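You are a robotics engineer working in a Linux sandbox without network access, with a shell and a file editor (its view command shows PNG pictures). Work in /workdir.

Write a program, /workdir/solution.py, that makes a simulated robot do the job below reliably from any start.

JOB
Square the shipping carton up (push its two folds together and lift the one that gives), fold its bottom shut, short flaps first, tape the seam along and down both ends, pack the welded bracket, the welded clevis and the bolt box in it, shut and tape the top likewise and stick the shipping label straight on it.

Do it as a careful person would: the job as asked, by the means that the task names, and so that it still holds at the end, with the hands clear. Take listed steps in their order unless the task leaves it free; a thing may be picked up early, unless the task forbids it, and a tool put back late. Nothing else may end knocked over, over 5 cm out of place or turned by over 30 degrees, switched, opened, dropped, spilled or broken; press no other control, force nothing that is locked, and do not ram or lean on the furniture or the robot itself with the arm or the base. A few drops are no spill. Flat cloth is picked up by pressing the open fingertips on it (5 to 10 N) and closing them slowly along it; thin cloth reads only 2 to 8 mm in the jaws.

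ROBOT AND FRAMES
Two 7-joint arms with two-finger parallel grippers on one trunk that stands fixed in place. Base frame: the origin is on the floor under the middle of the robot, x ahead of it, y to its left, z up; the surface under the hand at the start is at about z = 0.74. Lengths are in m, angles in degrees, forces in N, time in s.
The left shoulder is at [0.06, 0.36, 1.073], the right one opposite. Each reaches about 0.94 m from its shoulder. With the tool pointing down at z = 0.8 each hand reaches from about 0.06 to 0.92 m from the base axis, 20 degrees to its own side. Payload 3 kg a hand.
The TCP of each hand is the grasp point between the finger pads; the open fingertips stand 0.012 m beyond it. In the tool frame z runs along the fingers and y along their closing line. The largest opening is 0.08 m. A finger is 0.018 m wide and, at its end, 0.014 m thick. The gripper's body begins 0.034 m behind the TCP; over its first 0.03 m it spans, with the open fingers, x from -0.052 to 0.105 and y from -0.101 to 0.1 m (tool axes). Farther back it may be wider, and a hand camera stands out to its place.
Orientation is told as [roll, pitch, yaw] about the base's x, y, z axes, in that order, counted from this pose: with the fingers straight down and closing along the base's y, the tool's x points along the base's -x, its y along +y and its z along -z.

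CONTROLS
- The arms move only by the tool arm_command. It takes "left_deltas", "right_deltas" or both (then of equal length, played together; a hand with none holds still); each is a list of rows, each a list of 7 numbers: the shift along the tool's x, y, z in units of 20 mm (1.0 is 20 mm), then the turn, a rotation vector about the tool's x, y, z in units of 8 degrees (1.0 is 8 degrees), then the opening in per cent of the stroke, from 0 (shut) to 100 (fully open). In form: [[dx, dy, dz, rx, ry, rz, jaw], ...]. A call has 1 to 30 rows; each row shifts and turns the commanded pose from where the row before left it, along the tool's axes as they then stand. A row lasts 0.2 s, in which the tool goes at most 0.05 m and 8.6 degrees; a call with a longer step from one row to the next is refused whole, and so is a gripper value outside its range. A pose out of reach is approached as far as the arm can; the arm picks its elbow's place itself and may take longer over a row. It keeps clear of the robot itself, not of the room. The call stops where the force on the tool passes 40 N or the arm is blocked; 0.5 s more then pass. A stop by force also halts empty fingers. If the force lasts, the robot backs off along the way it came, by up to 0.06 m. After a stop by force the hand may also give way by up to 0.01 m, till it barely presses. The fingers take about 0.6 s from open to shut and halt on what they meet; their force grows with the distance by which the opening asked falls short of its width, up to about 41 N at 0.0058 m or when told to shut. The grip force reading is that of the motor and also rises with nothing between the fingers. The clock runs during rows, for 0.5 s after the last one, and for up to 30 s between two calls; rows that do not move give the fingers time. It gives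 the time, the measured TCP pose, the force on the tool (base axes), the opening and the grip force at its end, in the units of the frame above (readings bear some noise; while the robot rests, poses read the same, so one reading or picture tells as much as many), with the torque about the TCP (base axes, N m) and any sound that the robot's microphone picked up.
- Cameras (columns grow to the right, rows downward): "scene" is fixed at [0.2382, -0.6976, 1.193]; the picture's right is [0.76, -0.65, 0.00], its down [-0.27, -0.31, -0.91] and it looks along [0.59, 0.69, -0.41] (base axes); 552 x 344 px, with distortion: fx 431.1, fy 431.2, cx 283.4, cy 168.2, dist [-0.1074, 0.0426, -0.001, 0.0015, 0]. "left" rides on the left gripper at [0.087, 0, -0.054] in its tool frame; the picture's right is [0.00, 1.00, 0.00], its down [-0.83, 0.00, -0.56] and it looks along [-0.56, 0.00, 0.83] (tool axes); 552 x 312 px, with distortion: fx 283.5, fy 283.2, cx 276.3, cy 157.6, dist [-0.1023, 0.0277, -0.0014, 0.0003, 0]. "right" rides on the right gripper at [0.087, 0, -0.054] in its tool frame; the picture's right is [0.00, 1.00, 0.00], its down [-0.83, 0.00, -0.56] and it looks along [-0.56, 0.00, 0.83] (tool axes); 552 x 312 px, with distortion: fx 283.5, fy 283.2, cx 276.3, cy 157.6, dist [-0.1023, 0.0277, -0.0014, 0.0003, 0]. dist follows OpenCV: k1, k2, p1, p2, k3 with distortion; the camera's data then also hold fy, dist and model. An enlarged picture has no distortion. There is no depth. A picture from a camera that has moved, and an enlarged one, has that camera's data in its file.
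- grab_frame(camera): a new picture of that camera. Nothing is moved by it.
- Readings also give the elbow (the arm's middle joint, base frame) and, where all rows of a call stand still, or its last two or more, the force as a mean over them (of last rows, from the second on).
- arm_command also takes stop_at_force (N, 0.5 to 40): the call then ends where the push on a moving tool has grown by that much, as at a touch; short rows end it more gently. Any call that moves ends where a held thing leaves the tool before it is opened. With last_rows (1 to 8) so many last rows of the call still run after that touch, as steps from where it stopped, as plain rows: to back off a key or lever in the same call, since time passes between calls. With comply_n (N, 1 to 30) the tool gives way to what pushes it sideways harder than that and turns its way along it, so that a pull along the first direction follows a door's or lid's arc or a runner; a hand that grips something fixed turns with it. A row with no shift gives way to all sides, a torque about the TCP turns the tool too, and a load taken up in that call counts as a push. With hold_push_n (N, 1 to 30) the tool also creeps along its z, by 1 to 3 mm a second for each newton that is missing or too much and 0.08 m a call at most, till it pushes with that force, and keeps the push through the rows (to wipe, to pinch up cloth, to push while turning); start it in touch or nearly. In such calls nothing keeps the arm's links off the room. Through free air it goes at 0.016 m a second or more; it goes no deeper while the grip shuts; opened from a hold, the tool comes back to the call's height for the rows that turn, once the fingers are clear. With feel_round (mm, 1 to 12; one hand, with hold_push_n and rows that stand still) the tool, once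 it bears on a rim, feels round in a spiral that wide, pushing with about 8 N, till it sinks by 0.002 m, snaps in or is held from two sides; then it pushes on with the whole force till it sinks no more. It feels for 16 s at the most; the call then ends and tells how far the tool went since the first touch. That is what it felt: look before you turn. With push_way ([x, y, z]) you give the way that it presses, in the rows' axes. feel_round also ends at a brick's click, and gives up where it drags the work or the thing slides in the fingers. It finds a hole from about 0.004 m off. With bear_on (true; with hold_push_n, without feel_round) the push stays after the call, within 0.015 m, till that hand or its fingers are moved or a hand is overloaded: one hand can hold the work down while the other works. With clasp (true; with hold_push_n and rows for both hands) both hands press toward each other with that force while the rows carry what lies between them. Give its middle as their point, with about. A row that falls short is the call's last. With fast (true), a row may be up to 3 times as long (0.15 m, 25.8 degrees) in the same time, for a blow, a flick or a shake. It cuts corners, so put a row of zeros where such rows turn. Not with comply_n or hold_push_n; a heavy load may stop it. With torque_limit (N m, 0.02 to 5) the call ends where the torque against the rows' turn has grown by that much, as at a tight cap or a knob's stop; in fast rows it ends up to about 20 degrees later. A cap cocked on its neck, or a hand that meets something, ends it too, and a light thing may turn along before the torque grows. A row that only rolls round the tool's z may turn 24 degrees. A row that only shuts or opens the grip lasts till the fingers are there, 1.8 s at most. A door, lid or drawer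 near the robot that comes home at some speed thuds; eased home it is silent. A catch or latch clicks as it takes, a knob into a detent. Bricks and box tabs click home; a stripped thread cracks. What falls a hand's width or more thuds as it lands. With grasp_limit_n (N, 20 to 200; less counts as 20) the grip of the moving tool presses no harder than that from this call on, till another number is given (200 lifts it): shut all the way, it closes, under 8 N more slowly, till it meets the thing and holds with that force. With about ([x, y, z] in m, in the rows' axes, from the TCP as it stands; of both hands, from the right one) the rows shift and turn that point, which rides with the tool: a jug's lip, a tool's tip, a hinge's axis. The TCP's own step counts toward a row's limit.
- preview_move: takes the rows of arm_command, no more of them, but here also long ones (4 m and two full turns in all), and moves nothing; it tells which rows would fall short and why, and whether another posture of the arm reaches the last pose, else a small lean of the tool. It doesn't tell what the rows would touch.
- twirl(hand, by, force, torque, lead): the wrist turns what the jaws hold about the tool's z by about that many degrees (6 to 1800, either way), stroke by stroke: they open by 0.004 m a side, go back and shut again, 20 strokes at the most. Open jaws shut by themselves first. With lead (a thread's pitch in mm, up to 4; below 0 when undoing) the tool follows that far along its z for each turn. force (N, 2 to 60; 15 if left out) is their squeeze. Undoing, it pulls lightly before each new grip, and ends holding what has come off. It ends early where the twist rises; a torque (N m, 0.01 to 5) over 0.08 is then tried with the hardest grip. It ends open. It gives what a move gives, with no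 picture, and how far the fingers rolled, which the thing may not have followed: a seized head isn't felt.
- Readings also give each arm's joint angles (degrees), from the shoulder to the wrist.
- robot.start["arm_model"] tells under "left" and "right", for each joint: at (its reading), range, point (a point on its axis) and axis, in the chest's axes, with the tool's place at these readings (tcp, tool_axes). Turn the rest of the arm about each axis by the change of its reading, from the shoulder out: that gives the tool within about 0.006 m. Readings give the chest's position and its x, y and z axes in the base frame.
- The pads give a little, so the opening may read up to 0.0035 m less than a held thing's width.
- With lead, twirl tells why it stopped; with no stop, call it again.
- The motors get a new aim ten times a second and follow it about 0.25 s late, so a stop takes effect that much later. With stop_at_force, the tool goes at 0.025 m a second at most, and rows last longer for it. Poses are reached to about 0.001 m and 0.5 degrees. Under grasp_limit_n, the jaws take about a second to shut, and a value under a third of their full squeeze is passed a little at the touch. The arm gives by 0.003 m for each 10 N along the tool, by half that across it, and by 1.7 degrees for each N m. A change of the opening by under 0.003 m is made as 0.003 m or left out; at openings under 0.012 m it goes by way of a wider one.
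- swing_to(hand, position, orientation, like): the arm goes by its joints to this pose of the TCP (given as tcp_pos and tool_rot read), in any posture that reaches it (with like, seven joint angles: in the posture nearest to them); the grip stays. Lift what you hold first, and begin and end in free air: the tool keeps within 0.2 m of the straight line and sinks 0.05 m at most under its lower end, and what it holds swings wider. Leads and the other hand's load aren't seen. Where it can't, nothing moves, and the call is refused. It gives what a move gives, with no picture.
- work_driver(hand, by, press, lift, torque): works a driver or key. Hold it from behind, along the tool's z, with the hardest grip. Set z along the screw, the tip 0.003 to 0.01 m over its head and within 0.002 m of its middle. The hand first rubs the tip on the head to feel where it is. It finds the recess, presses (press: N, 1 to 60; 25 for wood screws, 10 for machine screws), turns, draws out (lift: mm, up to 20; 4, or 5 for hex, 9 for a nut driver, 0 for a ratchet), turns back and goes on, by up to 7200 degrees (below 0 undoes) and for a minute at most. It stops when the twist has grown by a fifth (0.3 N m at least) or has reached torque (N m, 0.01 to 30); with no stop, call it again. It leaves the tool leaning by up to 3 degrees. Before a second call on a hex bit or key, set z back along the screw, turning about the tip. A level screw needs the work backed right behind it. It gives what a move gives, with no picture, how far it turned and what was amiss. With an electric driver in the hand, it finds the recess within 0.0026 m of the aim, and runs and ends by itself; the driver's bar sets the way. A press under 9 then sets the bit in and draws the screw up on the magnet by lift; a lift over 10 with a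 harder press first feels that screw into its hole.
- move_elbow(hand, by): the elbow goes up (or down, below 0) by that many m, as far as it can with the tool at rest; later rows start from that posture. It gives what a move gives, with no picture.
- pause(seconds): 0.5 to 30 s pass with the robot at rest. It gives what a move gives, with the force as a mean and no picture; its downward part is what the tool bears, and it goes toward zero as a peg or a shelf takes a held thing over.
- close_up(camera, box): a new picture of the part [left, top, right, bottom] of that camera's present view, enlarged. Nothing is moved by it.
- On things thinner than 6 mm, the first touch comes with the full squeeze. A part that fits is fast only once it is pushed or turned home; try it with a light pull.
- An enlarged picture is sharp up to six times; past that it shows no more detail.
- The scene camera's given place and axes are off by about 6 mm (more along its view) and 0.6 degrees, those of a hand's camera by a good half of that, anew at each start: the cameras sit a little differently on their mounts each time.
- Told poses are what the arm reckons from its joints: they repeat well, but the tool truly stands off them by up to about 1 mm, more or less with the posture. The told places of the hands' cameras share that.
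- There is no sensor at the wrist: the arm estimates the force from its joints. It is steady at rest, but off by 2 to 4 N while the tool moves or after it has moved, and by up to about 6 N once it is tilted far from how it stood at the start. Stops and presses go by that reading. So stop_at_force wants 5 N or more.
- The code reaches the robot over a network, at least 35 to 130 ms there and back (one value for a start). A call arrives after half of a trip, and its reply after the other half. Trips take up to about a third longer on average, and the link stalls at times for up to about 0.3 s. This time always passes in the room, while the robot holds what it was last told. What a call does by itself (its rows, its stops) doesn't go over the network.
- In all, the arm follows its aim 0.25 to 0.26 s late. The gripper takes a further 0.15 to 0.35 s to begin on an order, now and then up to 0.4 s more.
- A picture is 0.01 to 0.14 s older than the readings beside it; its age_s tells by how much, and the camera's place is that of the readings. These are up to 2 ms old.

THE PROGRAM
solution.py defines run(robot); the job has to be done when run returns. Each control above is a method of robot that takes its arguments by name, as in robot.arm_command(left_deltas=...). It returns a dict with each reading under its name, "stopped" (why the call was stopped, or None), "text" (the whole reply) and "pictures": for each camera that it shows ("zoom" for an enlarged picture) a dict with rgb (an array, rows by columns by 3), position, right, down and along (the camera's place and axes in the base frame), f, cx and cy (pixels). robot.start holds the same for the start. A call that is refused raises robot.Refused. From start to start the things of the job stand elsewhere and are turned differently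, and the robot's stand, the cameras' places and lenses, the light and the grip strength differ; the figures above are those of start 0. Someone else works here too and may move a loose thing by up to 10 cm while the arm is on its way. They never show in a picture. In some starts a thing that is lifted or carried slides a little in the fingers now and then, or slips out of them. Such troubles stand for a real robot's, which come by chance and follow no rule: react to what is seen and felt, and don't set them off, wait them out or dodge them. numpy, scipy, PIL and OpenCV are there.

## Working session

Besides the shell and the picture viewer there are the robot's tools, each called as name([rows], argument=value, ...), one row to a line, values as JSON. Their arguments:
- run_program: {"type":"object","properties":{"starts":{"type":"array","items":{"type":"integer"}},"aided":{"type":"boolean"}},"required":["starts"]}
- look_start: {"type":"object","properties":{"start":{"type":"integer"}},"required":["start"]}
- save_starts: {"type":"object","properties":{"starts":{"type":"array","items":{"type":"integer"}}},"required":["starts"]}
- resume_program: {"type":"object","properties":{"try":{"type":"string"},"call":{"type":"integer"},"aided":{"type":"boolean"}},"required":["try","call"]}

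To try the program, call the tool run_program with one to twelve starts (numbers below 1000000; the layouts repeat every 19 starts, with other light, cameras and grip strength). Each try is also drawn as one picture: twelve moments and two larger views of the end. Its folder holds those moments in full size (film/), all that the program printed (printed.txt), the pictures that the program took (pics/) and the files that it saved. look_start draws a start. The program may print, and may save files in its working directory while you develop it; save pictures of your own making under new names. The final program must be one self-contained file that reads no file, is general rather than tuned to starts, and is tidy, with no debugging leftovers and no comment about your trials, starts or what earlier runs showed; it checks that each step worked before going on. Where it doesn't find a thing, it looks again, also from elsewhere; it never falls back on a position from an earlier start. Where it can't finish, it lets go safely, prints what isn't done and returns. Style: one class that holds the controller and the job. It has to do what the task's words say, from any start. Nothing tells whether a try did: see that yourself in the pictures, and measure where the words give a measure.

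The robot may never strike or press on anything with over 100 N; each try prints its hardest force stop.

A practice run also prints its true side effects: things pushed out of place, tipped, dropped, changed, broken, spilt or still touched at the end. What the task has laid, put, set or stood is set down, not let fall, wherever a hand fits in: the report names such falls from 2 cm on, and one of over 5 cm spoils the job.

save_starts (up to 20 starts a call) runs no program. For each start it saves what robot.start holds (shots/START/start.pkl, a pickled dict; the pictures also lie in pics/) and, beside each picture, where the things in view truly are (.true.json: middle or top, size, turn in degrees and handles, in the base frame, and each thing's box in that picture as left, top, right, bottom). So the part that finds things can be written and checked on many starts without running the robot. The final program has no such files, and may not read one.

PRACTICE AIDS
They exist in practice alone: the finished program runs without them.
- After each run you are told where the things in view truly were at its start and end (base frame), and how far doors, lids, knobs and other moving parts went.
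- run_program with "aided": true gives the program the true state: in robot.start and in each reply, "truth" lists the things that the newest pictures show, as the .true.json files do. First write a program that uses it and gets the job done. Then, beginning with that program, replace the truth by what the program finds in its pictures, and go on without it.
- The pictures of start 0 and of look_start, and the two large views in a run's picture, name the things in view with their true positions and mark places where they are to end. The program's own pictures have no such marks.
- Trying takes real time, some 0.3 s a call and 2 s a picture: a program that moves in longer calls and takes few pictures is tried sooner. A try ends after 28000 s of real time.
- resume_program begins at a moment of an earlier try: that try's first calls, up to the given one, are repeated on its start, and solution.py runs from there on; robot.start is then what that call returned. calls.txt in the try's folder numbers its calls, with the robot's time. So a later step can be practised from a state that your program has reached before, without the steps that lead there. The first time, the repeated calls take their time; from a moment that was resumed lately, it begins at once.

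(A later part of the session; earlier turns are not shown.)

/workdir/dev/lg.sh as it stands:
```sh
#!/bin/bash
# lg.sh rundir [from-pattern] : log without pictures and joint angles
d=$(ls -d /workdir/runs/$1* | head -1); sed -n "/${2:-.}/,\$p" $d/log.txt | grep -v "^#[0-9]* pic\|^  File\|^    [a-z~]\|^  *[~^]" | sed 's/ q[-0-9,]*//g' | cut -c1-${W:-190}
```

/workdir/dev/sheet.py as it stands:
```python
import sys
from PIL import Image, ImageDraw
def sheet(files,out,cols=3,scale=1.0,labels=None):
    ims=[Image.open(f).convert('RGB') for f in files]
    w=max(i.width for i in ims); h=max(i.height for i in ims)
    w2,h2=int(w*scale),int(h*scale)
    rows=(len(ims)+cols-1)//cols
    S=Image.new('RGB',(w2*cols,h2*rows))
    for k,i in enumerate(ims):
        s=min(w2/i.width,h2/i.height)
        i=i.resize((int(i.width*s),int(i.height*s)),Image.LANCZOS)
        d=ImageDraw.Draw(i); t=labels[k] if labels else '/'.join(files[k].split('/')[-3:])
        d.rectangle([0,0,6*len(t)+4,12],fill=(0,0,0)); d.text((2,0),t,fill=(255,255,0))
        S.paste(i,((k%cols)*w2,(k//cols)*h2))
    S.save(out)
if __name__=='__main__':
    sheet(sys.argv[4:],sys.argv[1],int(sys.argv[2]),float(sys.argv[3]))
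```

resume_program(try="101_start275", call=366, aided=true)

```text
start 275: the program ran to its end; ended at 911 s after 63 calls; force stops 0; side effects: dp carton is still touched; dp carton back is still touched; dp bolts does not stay where it was left; dp carton does not stay where it was left; dp clevis does not stay where it was left; dp bracket does not stay where it was left; picture: runs/106_start275/film.png
truly, at the start (base frame, m): shipping carton middle [0.73, -0.225, 0.742], turned -90.0 degrees; welded bracket middle [0.693, -0.057, 0.759], turned -128.0 degrees; shipping carton inside top [0.685, -0.225, 0.818], turned -90.0 degrees; welded clevis middle [0.646, 0.134, 0.759], turned -104.0 degrees; bolt box middle [0.768, 0.122, 0.756], turned 112.0 degrees; shipping label middle [0.82, -0.01, 0.815], turned -90.0 degrees; shipping carton left bottom flap middle [0.645, -0.19, 0.748], turned to 0.0 degrees (shut 90.0, open 0.0); shipping carton front bottom flap middle [0.641, -0.225, 0.742], turned to 0.0 degrees (shut 90.0, open 0.0); shipping carton back bottom flap middle [0.641, -0.375, 0.751], turned to 0.0 degrees (shut 90.0, open 0.0); shipping carton right bottom flap middle [0.645, -0.41, 0.744], turned to -0.0 degrees (shut 90.0, open 0.0); shipping carton left wall middle [0.73, -0.19, 0.748], turned to 2.0 degrees (shut 90.0, open 0.0); label feeder middle [0.846, -0.01, 0.777], turned -90.0 degrees; shipping carton back wall middle [0.73, -0.375, 0.751], turned to 178.0 degrees (shut 90.0, open 0.0); shipping carton right wall middle [0.73, -0.41, 0.744], turned to 2.0 degrees (shut 90.0, open 0.0)
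truly, at the end (base frame, m): shipping carton middle [0.683, -0.352, 0.936], turned -9.0 degrees; shipping label middle [0.642, -0.268, 0.919], turned -97.0 degrees; shipping carton back wall middle [0.704, -0.2, 0.928], turned to 92.5 degrees (shut 90.0, open 0.0); shipping carton front top flap middle [0.64, -0.308, 0.92], turned to 90.1 degrees (shut 90.0, open 0.0); shipping carton back top flap middle [0.651, -0.232, 0.913], turned to 90.1 degrees (shut 90.0, open 0.0); shipping carton front bottom flap middle [0.735, -0.32, 0.95], turned to 90.0 degrees (shut 90.0, open 0.0); shipping carton left top flap middle [0.627, -0.268, 0.988], turned to 89.8 degrees (shut 90.0, open 0.0); shipping carton left wall middle [0.66, -0.27, 1.039], turned to 87.5 degrees (shut 90.0, open 0.0); shipping carton right wall middle [0.726, -0.281, 0.825], turned to 87.5 degrees (shut 90.0, open 0.0); label feeder middle [0.847, -0.01, 0.777], turned -90.0 degrees; red tape gun middle [0.752, -0.604, 0.769], turned 10.0 degrees; leaflet middle [1.099, -0.32, 0.873], turned -90.0 degrees
truly, parts that move: shipping carton left bottom flap turns from 90 (shut) to 0 (open) degrees: 0 at the start, 0 to 0 on the way, 0 at the end; shipping carton front bottom flap turns from 90 (shut) to 0 (open) degrees: 0 at the start, 0 to 90 on the way, 90 at the end; shipping carton back bottom flap turns from 90 (shut) to 0 (open) degrees: 0 at the start, 0 to 0 on the way, 0 at the end; shipping carton right bottom flap turns from 90 (shut) to 0 (open) degrees: -0 at the start, -0 to -0 on the way, -0 at the end; shipping carton left wall turns from 90 (shut) to 0 (open) degrees: 2 at the start, 2 to 87.5 on the way, 87.5 at the end; shipping carton back wall turns from 90 (shut) to 0 (open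) degrees: 178 at the start, 92.5 to 178 on the way, 92.5 at the end; shipping carton right wall turns from 90 (shut) to 0 (open) degrees: 2 at the start, 2 to 87.5 on the way, 87.5 at the end; shipping carton right top flap turns from 90 (shut) to 0 (open) degrees: 90 at the start, 89.8 to 90 on the way, 89.8 at the end
```

```bash
cd /workdir; W=330 dev/lg.sh 106_start275 | cut -c1-330 | sed "s/.*{} \[('ship/  T [('ship/" | sed -n '22,80p' | grep -v travel | cut -c1-100; d=runs/106_start275; python3 dev/sheet.py out/a.png 3 0.9 $(find $d -name 'v_*.png' | sort)
```

```text
#389 843 drag R 716,-277,857 F-3,0,6 w16.1
#390 845 drag R 717,-267,857 F-2,-4,2 w15.8
#391 846 drag R 717,-266,956 F-2,0,1 w16.1
  T [('shipping label', [0.678, -0.273, 0.845], -98.0, 0)] L [-2.3, -1.3, -0.4] R [-1.6, 0.0, 0.6]
#394 850 drag R 639,-268,857 F-5,-2,6 w16.1
#395 852 drag R 640,-258,857 F-3,-5,6 w15.8
#396 853 drag R 639,-256,955 F-2,-1,-1 w16.1
  T [('shipping label', [0.678, -0.268, 0.845], -100.0, 0)] L [-0.7, -1.0, 1.1] R [-1.9, -1.4, -1.2]
#399 857 drag R 674,-272,857 F-4,-0,7 w16.1
#400 858 drag R 676,-262,858 F-3,-6,6 w15.8
#401 860 drag R 675,-260,955 F-0,1,-0 w16.1
  T [('shipping label', [0.679, -0.265, 0.845], -101.0, 0)] L [0.2, -2.1, -0.4] R [-0.4, 0.8, -0.2]
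#406 867 rub_label R 714,-269,857 F-7,-2,15 w40.0
#408 871 rub_label R 677,-264,857 F-5,-0,16 w40.0
#410 874 rub_label R 639,-260,857 F-7,-1,16 w40.0
#411 876 rub_label R 639,-259,901 F-2,-0,0 w40.0
  T [('shipping label', [0.679, -0.265, 0.845], -101.0, 0)] L [0.0, -2.7, 1.2] R [-1.6, -0.2, 0.3]
#414 880 drag R 716,-278,857 F-2,-2,6 w16.1
#415 881 drag R 717,-266,857 F-2,-5,6 w15.8
#416 883 drag R 717,-266,955 F-2,0,1 w16.1
  T [('shipping label', [0.679, -0.263, 0.845], -101.0, 0)] L [0.9, -0.3, 0.8] R [-2.3, 0.5, 0.9]
#419 890 clasp_walls/rest R 500,-500,1070 F-2,0,-1 w16.1
#421 898 clasp_walls L 687,-163,812 F0,-1,-2 w48.0 R 661,-383,814 F0,-3,2 w48.0
#422 901 clasp_walls L 686,-180,812 F-2,12,-2 w48.4 R 665,-366,814 F-2,-12,2 w48.0
#423 903  L 688,-181,939 F2,15,-6 w48.4 R 664,-367,942 F1,-19,-3 w48.0
#424 907  L 694,-183,941 F4,16,-5 w48.0 R 670,-366,943 F0,-21,-3 w48.0
  T [('shipping label', [0.661, -0.27, 0.954], -99.0, 68)] L [3.5, 16.3, -5.2] R [0.0, -20.6, -2.8]
#427 910  L 687,-181,938 F1,16,-4 w48.0 R 663,-366,940 F-1,-20,-1 w47.7
  T [('shipping label', [0.643, -0.268, 0.919], -97.0, 108)] L [1.2, 15.7, -4.5] R [-1.4, -20.5, -1.
```

View /workdir/out/a.png

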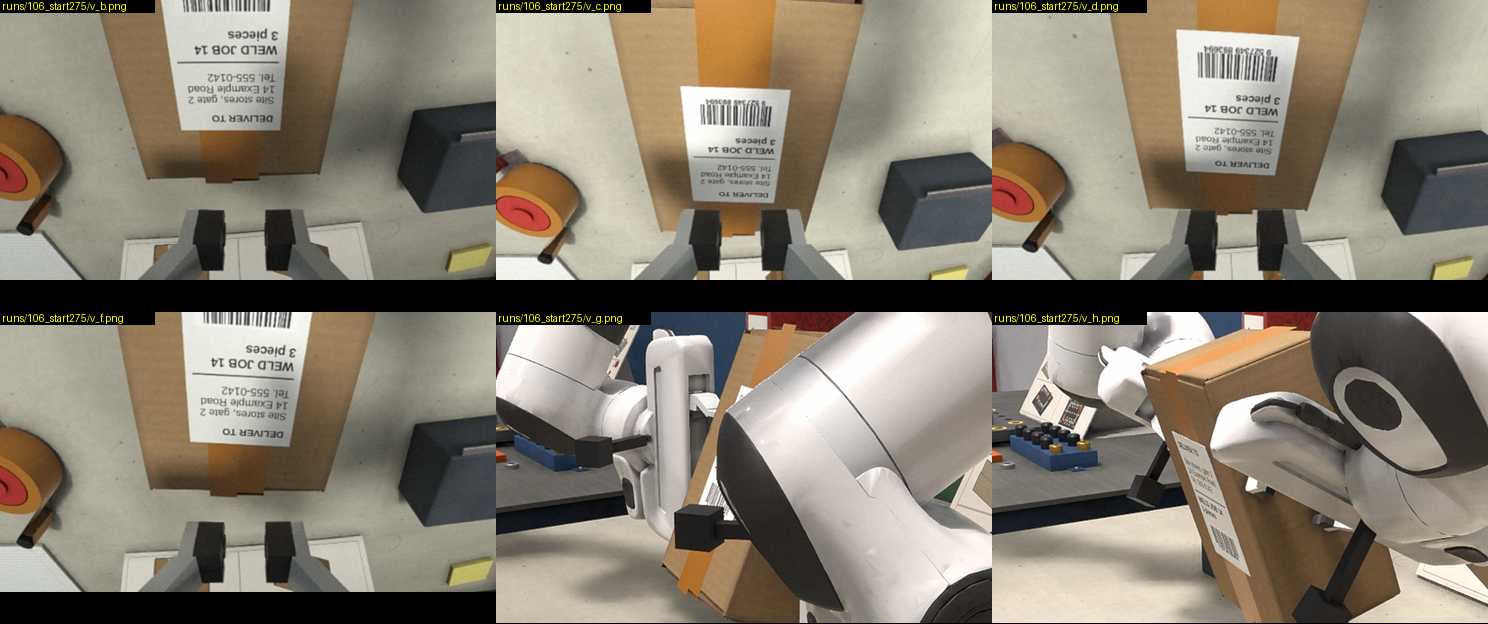

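```bash
cd /workdir; wc -l src/*; grep -n "heard" src/*.py; cat dev/cfg.sh; cat dev/build.sh; cat dev/tp.sh; cat dev/sum.sh
```

```text
  196 src/a_geometry.py
  186 src/b_motion.py
  240 src/c_vision.py
  101 src/d_find.py
  123 src/e_parts.py
  643 src/f_job.py
 1489 total
src/b_motion.py:27:    def heard(self, sound):
src/b_motion.py:28:        return sound in str(self.state.get("heard"))
src/f_job.py:356:                if self.heard("rip"):
src/f_job.py:374:            if self.heard("snap"):
#!/bin/bash
# cfg.sh first last [rundir] : writes cfg, builds, prints the call to resume from
cd /workdir
if [ -n "$3" ]; then d=$(ls -d runs/$3* | head -1); echo "{\"first\":$1,\"last\":$2,\"state\":\"/workdir/$d/state$1.pkl\"}" > out/cfg.json; python3 -c "import pickle;print('$d call',pickle.load(open('$d/state$1.pkl','rb'))['n'])"; else echo "{\"first\":$1,\"last\":$2}" > out/cfg.json; fi
dev/build.sh
#!/bin/bash
# build.sh [final] ; dev builds read the experiment (def exp) from dev/exp.py
cd /workdir; cat src/[a-z]_*.py > solution.py
[ "$1" = final ] || cat dev/hook.py dev/exp.py >> solution.py
python3 -m py_compile solution.py
#!/bin/bash
# tp.sh runprefix : the sounds of each tape pass
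for d in /workdir/runs/$1*; do echo -n "$(basename $d) $(grep -o 'g[0-9][0-9]' $d/log.txt | sort | tail -1)"; grep 'tape_end R\|twisting R\|cut_tape R\|take_gun R\|>> taped' $d/log.txt | sed 's/ q[-0-9,]*//g' | awk '{ s=$0; if (s ~ /heard/) {sub(/.*heard: /,"",s); gsub(/rip/,"r",s); gsub(/snap/,"S",s); gsub(/, /,"",s)} else s="."; if ($2=="taped") printf " %s", $4; else if ($3 ~ /take_gun/) printf "\n   "; else if ($3 ~ /cut/) printf "%s", (s=="." ? "c" : s); else {w=$7; sub(/g.*/,"",w); sub(/w2/,"",w); printf "%s%s ", w, s} } END {print ""}'; done
#!/bin/bash
# sum.sh runprefix : steps, troubles and checks of each try
for d in /workdir/runs/$1*; do echo "#### $(basename $d) grip $(grep -o 'g[0-9][0-9]' $d/log.txt | sort | tail -1) | $(grep '^====' $d/log.txt | sed 's/==== step \([0-9]\).*after call \([0-9]*\).*/\1:\2/; s/==== end after call/end/' | tr '\n' ' ')"
grep "!! [^hL]\|!! heard.*\(stop\|thud\|leant\)\|Error\|REFUSED\|>> \(taped\|packed\).*False\|^  ##" $d/log.txt | grep -v "set_down.*changed by\|flip.*changed by" | sed 's/ q[-0-9,]*//g; s/; the commanded.*//' | cut -c1-${W:-210} | head -${N:-14}; done
```

```bash
cd /workdir; cat src/a_geometry.py src/b_motion.py
```

```text
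"""Makes up a shipping carton, packs it, seals it and labels it, with two arms and their hand cameras.

A pose is (position, rotation matrix) of a TCP in the base frame; lengths are in m, angles in degrees.
Things are found by fitting the outline of a few convex solids to a colour in the pictures.
"""
from contextlib import suppress
from itertools import takewhile

import cv2
import numpy as np
from scipy.spatial.transform import Rotation

UP = np.array([0.0, 0.0, 1.0])
SIGN = {"left": 1, "right": -1}
OTHER = {"left": "right", "right": "left"}
TOOL_DOWN = np.diag([-1.0, 1.0, -1.0])
CAMERA_PLACE = np.array([0.087, 0.0, -0.054])
CAMERA_TILT = 34.0
TABLE = 0.74

# The carton: hinge lines, board, and the height of its middle on open flaps and on its shut bottom.
LENGTH, WIDTH, FLAP, BOARD = 0.22, 0.15, 0.075, 0.0035
SHORT_HINGE, LONG_HINGE = 0.047, 0.051
ON_FLAPS, ON_BOTTOM = TABLE + 0.126, TABLE + 0.052

# The tape gun: the middle of its roll and where it is gripped (its own frame), the lean at which the handle's tail bears
# on the hand, so that the head can't sag, and the roller and the blade from the grip (toward the tail, toward the roll).
GUN_ROLL = np.array([0.0365, 0.0095, 0.029])
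GUN_GRIP, GUN_LEAN, HANDLE = np.array([-0.042, -0.017, 0.029]), 19, 0.022
ROLLER, BLADE, ROLLER_RADIUS = np.array([-0.184, -0.0335]), np.array([-0.1735, -0.0085]), 0.012

# The label is three stiff panels long; the feeder's place is that of the label's middle on it.
PANEL, LABEL_HEIGHT = 0.038, 0.075

# The parts: the width that is gripped, and the TCP's height for a deep grip and for one by the very top.
PARTS = {"bracket": (0.006, 0.768, 0.783), "clevis": (0.027, 0.768, 0.784), "bolt box": (0.045, 0.762, 0.777)}

# Where the hand leaves each part in the carton (x, y, the hand's azimuth), and how far the part hangs under the TCP.
CORNERS = {"bracket": (0.046, 0.029, 180, 0.043), "clevis": (0.044, -0.033, 180, 0.044), "bolt box": (-0.046, 0, 0, 0.064)}

# Colours as (log red/green, log blue/green) against the table's grey.
TINTS = {"card": (0.17, -0.25), "tape": (0.45, -0.72), "gun": (0.8, 0.0),
         "bracket": (-0.42, 0.52), "clevis": (0.16, -0.95), "bolt box": (-0.42, -0.28)}


def cos(degrees):
    return np.cos(np.radians(degrees))


def sin(degrees):
    return np.sin(np.radians(degrees))


def way(azimuth):
    return np.array([cos(azimuth), sin(azimuth), 0.0])


def bearing(vector):
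    return np.degrees(np.arctan2(vector[1], vector[0]))


def wrap(angle, period=360.0):
    return (angle + period / 2) % period - period / 2


def turn(axis, degrees):
    return Rotation.from_rotvec(axis * np.radians(degrees)).as_matrix()


def axes(x, z):
    return np.column_stack([x, np.cross(z, x), z])


def hand(azimuth, lean=0.0):
    """Fingers down with the camera toward azimuth; the wrist then leans toward the camera's side."""
    return turn(way(azimuth + 90), lean) @ axes(way(azimuth), -UP)


def touch(rotation, point, normal, finger=0, half_opening=0.04):
    """The pose whose fingertips (or the one finger +1 or -1) just meet a face with this outward normal."""
    x, y, _ = np.tanh(8 * rotation.T @ normal)
    tip = [-0.009 * x, finger * (half_opening + 0.007) - abs(finger) * 0.007 * y, 0.012]
    return point - rotation @ tip, rotation


def shifted(pose, vector):
    return pose[0] + vector, pose[1]


def raised(pose, height):
    return shifted(pose, UP * height)


def clasp(centre, azimuth, gap, roll, lean):
    """Both hands' poses with their fingertips gap to either side of centre, rolled about the line between them."""
    return [touch(turn(way(azimuth), roll) @ hand(azimuth + (0 if sign * lean > 0 else 180), lean),
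                  centre + sign * gap * way(azimuth), sign * way(azimuth)) for sign in SIGN.values()]


def on_flap(hinge, outward, angle, radius, gap):
    """A point gap off the outer face of a flap that is turned inward by angle, and that face's normal."""
    normal = outward * cos(angle) + UP * sin(angle)
    return hinge + radius * (UP * cos(angle) - outward * sin(angle)) + normal * (BOARD / 2 + gap), normal


def pinch(hinge, heading, pitch, short):
    """Fingers that close in an upright plane, pitched down, with their tips short of a label's first hinge."""
    along = way(heading) * cos(pitch) - UP * sin(pitch)
    return hinge - (short + 0.012) * along, axes(way(heading + 90), along)


def viewpoint(target, azimuth, tilt, distance):
    """The pose whose camera looks at target from that side, tilted that far from straight above."""
    rotation = hand(azimuth, tilt - CAMERA_TILT)
    return target + distance * (way(azimuth) * sin(tilt) + UP * cos(tilt)) - rotation @ CAMERA_PLACE, rotation


def block(xs, ys, zs):
    return np.array([(x, y, z) for x in xs for y in ys for z in zs], float)


def disc(x, y, radius, zs):
    return np.array([(x + radius * cos(a), y + radius * sin(a), z) for a in range(0, 360, 20) for z in zs])


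def placed(solids, place, height=TABLE):
    """The solids put at place = (x, y, heading, ...)."""
    rotation = turn(UP, place[2])
    return [solid @ rotation.T + [place[0], place[1], height] for solid in solids]


def carton_shape(shear, flaps, lower):
    """Walls and flaps about the carton's middle; flaps (far, left, near, right) and lower are turned inward."""
    end, side = way(0) * LENGTH / 2, way(shear) * WIDTH / 2
    corners = [end - side, end + side, side - end, -end - side, end - side]
    solids = []
    for k, (a, b) in enumerate(zip(corners, corners[1:])):
        length, hinge = np.linalg.norm(b - a), (SHORT_HINGE, LONG_HINGE)[k % 2]
        along = (b - a) / length
        out = np.cross(along, UP)
        solids.append(a + block((0, length), (0, BOARD), (-hinge, hinge)) @ [along, out, UP])
        flap = block((0.003, length - 0.003), (-BOARD / 2, BOARD / 2), (0, FLAP))
        for up, angle in ((UP, flaps[k]), (-UP, lower)):
            frame = [along, out * cos(angle) + up * sin(angle), up * cos(angle) - out * sin(angle)]
            solids.append(a + up * hinge + out * BOARD / 2 + flap @ frame)
    return solids


def lying_carton(place):
    """The carton on a long wall; place is (x, y, heading, shear), and a shear of 2 degrees is flat."""
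    solids = [solid @ turn(way(0), 90).T for solid in carton_shape(place[3], (0, 0, 0, 0), 0)]
    return placed(solids, place, TABLE + BOARD + WIDTH / 2 * sin(place[3]))


def lug(ys):
    outline = [(-0.022, 0.0045), (0.022, 0.0045)] + [(0.0137 * cos(a), 0.027 + 0.0137 * sin(a)) for a in range(20, 161, 35)]
    return np.array([(x, y, z) for x, z in outline for y in ys])


SHAPES = {
    "bracket": [block((-0.04, 0.04), (-0.025, 0.025), (0, 0.006)), block((-0.04, 0.04), (-0.003, 0.003), (0, 0.038))],
    "clevis": [block((-0.033, 0.033), (-0.024, 0.024), (0, 0.0045)), lug((-0.0135, -0.008)), lug((0.008, 0.0135))],
    "bolt box": [block((-0.035, 0.035), (-0.0225, 0.0225), (0, 0.032))],
    "gun": [np.vstack([block((-0.1515, -0.024), (-0.0272, -0.0072), (0.015, 0.0425)),
                       block((-0.1515, -0.024), (-0.0247, -0.0097), (0.0125, 0.045))]),
            disc(0.0365, 0.0095, 0.0363, (0.053, 0.055))],
    "feeder": [block((-0.0237, 0.084), (-0.0587, 0.0587), (0, 0.0715))],
    "label": [block((-1.5 * PANEL, 1.5 * PANEL), (-PANEL, PANEL), (0, 0.0003))],
}

# Boxes round the things, and round the carton: lying, on its flaps, and on its bottom with the long flaps spread.
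BOUNDS = {**SHAPES, "feeder": [*SHAPES["feeder"], block((-1.5 * PANEL, 0), (-PANEL, PANEL), (0.07, LABEL_HEIGHT + 0.002))],
          "gun": [SHAPES["gun"][0], disc(0.0365, 0.0095, 0.05, (0, 0.058)), block((0.08, 0.154), (-0.063, -0.01), (0, 0.058))]}
CARTON_BOUNDS = {None: [block((-0.187, 0.187), (-0.127, 0.127), (0, 0.012))],
                 ON_FLAPS: [block((-0.116, 0.116), (-0.081, 0.081), (0, 0.254))],
                 ON_BOTTOM: [block((-0.116, 0.116), (-0.081, 0.081), (0, 0.18)), block((-0.11, 0.11), (-0.153, 0.153), (0, 0.125))]}


def hand_shape(opening):
    """Two fingers, body, camera, the box opposite the camera, and wrist, in the tool frame."""
    half = opening / 2
    fingers = [np.vstack([block((-0.009, 0.009), (s * half, s * (half + 0.014)), [0.012]),
                          block((-0.011, 0.011), (s * half, s * (half + 0.028)), [-0.034])]) for s in (1, -1)]
    return fingers + [block((-0.022, 0.022), (-0.101, 0.101), (-0.105, -0.034)),
                      block((0.07, 0.105), (-0.014, 0.014), (-0.072, -0.036)),
                      block((-0.052, -0.02), (-0.022, 0.022), (-0.08, -0.042)),
                      disc(0, 0, 0.055, (-0.26, -0.105))]


def hand_points(pose, opening):
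    """Points all over the hand at this pose."""
    shares = np.linspace(0, 1, 9)[:, None, None, None]
    points = [(shares * solid[:, None] + (1 - shares) * solid).reshape(-1, 3) for solid in hand_shape(opening)[:5]]
    return np.vstack(points) @ pose[1].T + pose[0]


class Packer:
    """The controller and the job."""

    def __init__(self, robot):
        self.robot = robot
        self.state = robot.start
        self.aim = {side: self.pose(side) for side in SIGN}
        self.jaw = {side: 100.0 for side in SIGN}
        self.mount = {side: np.zeros(6) for side in SIGN}
        self.grey = {}
        self.front_edge, self.left_edge, self.midway = 0.5, 0.62, 0.0
        self.places = {}
        self.level = None
        self.carried = None
        self.gun_home, self.gun_slide = None, 0.0
        self.tipped = {}

    # ------------------------------------------------------------------ moving

    def pose(self, side):
        rotation = Rotation.from_euler("xyz", self.state[side + "_tool_rot"], degrees=True).as_matrix()
        return np.array(self.state[side + "_tcp_pos"]), rotation @ TOOL_DOWN

    def force(self, side):
        return np.array(self.state[side + "_force"])

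    def heard(self, sound):
        return sound in str(self.state.get("heard"))

    def move(self, routes, step=0.045, **options):
        """Plays each hand's poses together, in rows of at most step; True if a touch that was asked for ended it."""
        rows = {side: [] for side in routes}
        for poses in zip(*routes.values()):
            legs = {}
            for side, (position, rotation) in zip(routes, poses):
                start, facing = self.aim[side]
                legs[side] = position - start, Rotation.from_matrix(facing.T @ rotation).as_rotvec(), facing
                self.aim[side] = position, rotation
            count = int(np.ceil(max(max(np.linalg.norm(shift) / step, np.linalg.norm(spin) / np.radians(8.4), 0.5)
                                    for shift, spin, _ in legs.values()) - 1e-6))
            for side, (shift, spin, facing) in legs.items():
                for i in range(count):
                    local = (facing @ Rotation.from_rotvec(spin * i / count).as_matrix()).T @ shift
                    rows[side].append([*(local / count / 0.02).tolist(), *(np.degrees(spin) / count / 8).tolist(),
                                       float(self.jaw[side])])
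        for first in range(0, max(map(len, rows.values())), 30):
            self.state = self.robot.arm_command(**{side + "_deltas": rows[side][first:first + 30] for side in rows}, **options)
            if self.state["stopped"] or "out of reach" in self.state["text"]:
                short = max(np.linalg.norm(self.pose(side)[0] - self.aim[side][0]) for side in routes)
                self.aim.update({side: self.pose(side) for side in (SIGN if self.state["stopped"] else routes)})
                if self.state["stopped"] and "stop_at_force" in options:
                    return True
                if self.state["stopped"] or short > 0.01:
                    raise RuntimeError(self.state["stopped"] or "a pose is out of reach")
        return False

    def go(self, side, *poses, jaw=None, **options):
        if jaw is not None:
            self.jaw[side] = jaw
        return self.move({side: poses}, **options)

    def go_both(self, *pairs, jaw=None, **options):
        if jaw is not None:
            self.jaw = dict.fromkeys(SIGN, jaw)
        return self.move(dict(zip(SIGN, zip(*pairs))), **options)

    def shift(self, side, vector, **options):
        return self.go(side, shifted(self.aim[side], vector), **options)

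    def grip(self, side, jaw):
        self.go(side, self.aim[side], jaw=jaw)
        return self.state[side + "_width"]

    @staticmethod
    def wrist_angle(side, rotation):
        """The camera's azimuth, counted on within the range that this wrist turns through."""
        middle = 180 - 55 * SIGN[side]
        return middle + wrap(bearing(rotation[:, 0]) - middle)

    def reaches(self, side, pose, margin=0.0):
        arm = pose[0] - 0.207 * pose[1][:, 2] - [0.06, 0.36 * SIGN[side], 1.073]
        twist = self.wrist_angle(side, pose[1]) - bearing(arm) - (180 - 45 * SIGN[side])
        return np.linalg.norm(arm) < 0.785 - margin and abs(twist) < 145 and pose[0][1] * SIGN[side] > margin - 0.3

    def travel(self, goals, height=1.05, **options):
        """Up to a free height, across while the wrist turns the way it can, and on to each goal."""
        routes = {}
        for side, goal in goals.items():
            start = self.aim[side]
            first, last = (raised(pose, max(0.0, height - pose[0][2])) for pose in (start, goal))
            begin, end = self.wrist_angle(side, start[1]), self.wrist_angle(side, goal[1])
            spin = Rotation.from_matrix(turn(UP, begin - end) @ goal[1] @ start[1].T).as_rotvec()
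            across = [(first[0] + (last[0] - first[0]) * t,
                       turn(UP, (end - begin) * t) @ Rotation.from_rotvec(spin * t).as_matrix() @ start[1]) for t in (0.5, 1)]
            routes[side] = [first, *across, goal]
        self.move(routes, **options)

    def rest(self, *sides):
        """Takes the hands out of the way and their elbows back up."""
        spots = {side: (np.array([0.5, 0.5 * SIGN[side], 1.07]), hand(180)) for side in sides}
        spots = {side: spot for side, spot in spots.items() if np.linalg.norm(spot[0] - self.aim[side][0]) > 0.01}
        if spots:
            self.travel(spots)
        for side in sides:
            if abs(self.state[side + "_joint angles"][2]) > 25:
                with suppress(self.robot.Refused):
                    self.state = self.robot.swing_to(hand=side, position=self.aim[side][0].tolist(), orientation=[0.0, 0.0, 0.0],
                                                     like=[-15.0 * SIGN[side], -12.0, 0.0, 135.0, 0.0, 60.0, -15.0 * SIGN[side]])
                self.aim[side] = self.pose(side)

    def press(self, side, pose, force):
        """Sinks from a pose that is in touch till the hand presses down with about this force; gives the depth."""
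        depth = 0.0
        for _ in range(3):
            missing = force - self.force(side)[2]
            if abs(missing) < 2:
                break
            depth = np.clip(depth + missing / 2800, -0.012, 0.014)
            self.go(side, raised(pose, -depth), step=0.003)
        return depth

    def set_down(self, pose):
        """Lowers the carried thing onto the work top and draws the hand up from it."""
        side = self.carried[0]
        self.go(side, raised(pose, 0.012), step=0.02)
        self.go(side, raised(pose, -0.001), stop_at_force=8)
        self.carried = None
        self.grip(side, min(100, (self.state[side + "_width"] + 0.026) / 0.0008))
        self.shift(side, UP * 0.1)

    def let_go(self):
        """Puts back what is still carried, opens the hands a little and draws them up from whatever they touch."""
        self.state = self.robot.pause(seconds=0.8)
        self.aim = {side: self.pose(side) for side in SIGN}
        if self.carried:
            side, name, grasp = self.carried
            if self.state[side + "_width"] > 0.002:
                with suppress(RuntimeError):
                    self.shift(side, [0, -0.15, 0.02] if name == "gun" else UP * max(0.03, 0.96 - self.aim[side][0][2]), step=0.02)
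                with suppress(RuntimeError):
                    if name == "gun":
                        self.go(side, self.beside_carton())
                    self.travel({side: raised(grasp, 0.05)}, 0.0 if name == "gun" else 0.96, step=0.03)
                    self.set_down(grasp)
            if self.carried:
                self.places[name], self.carried = np.array([*self.pose(side)[0][:2], self.places[name][2]]), None
        for side in SIGN:
            with suppress(RuntimeError):
                self.grip(side, min(100, self.state[side + "_width"] / 0.0008 + 25))
        for side in SIGN:
            with suppress(RuntimeError):
                self.shift(side, -0.02 * self.aim[side][1][:, 2], step=0.01)
                self.shift(side, UP * max(0.0, 1.03 - self.aim[side][0][2]), step=0.03)
        for side in (*SIGN, *SIGN):
            with suppress(RuntimeError):
                self.rest(side)

    def repeat(self, action, done, tries=4):
        """Does the action till done() finds that it has worked."""
        reason = "it has no effect"
        for _ in range(tries):
            try:
                action()
            except (RuntimeError, self.robot.Refused) as trouble:
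                reason = str(trouble)
                self.let_go()
            if done():
                return
        raise RuntimeError(reason)

    def view_pose(self, side, target, azimuth, tilt, distance):
        """A viewpoint on target; where it is too far for the arm, a more slanting one from nearer the shoulder."""
        target = np.array([*target, TABLE][:3])
        toward = azimuth + wrap(bearing([0.06, 0.36 * SIGN[side]] - target[:2]) - azimuth)
        for share in np.arange(0, 1.01, 0.05):
            pose = viewpoint(target, azimuth + (toward - azimuth) * share, tilt + 35 * share, distance + 0.15 * share)
            if self.reaches(side, pose, 0.01):
                break
        return pose

    def look(self, height=1.05, **wishes):
        """Views for each hand's (target, azimuth, tilt, distance)."""
        self.travel({side: self.view_pose(side, *wish) for side, wish in wishes.items()}, height)
        self.aim.update({side: self.pose(side) for side in wishes if np.linalg.norm(self.pose(side)[0] - self.aim[side][0]) > 0.0025})
        return [self.shoot(side) for side in wishes]
```

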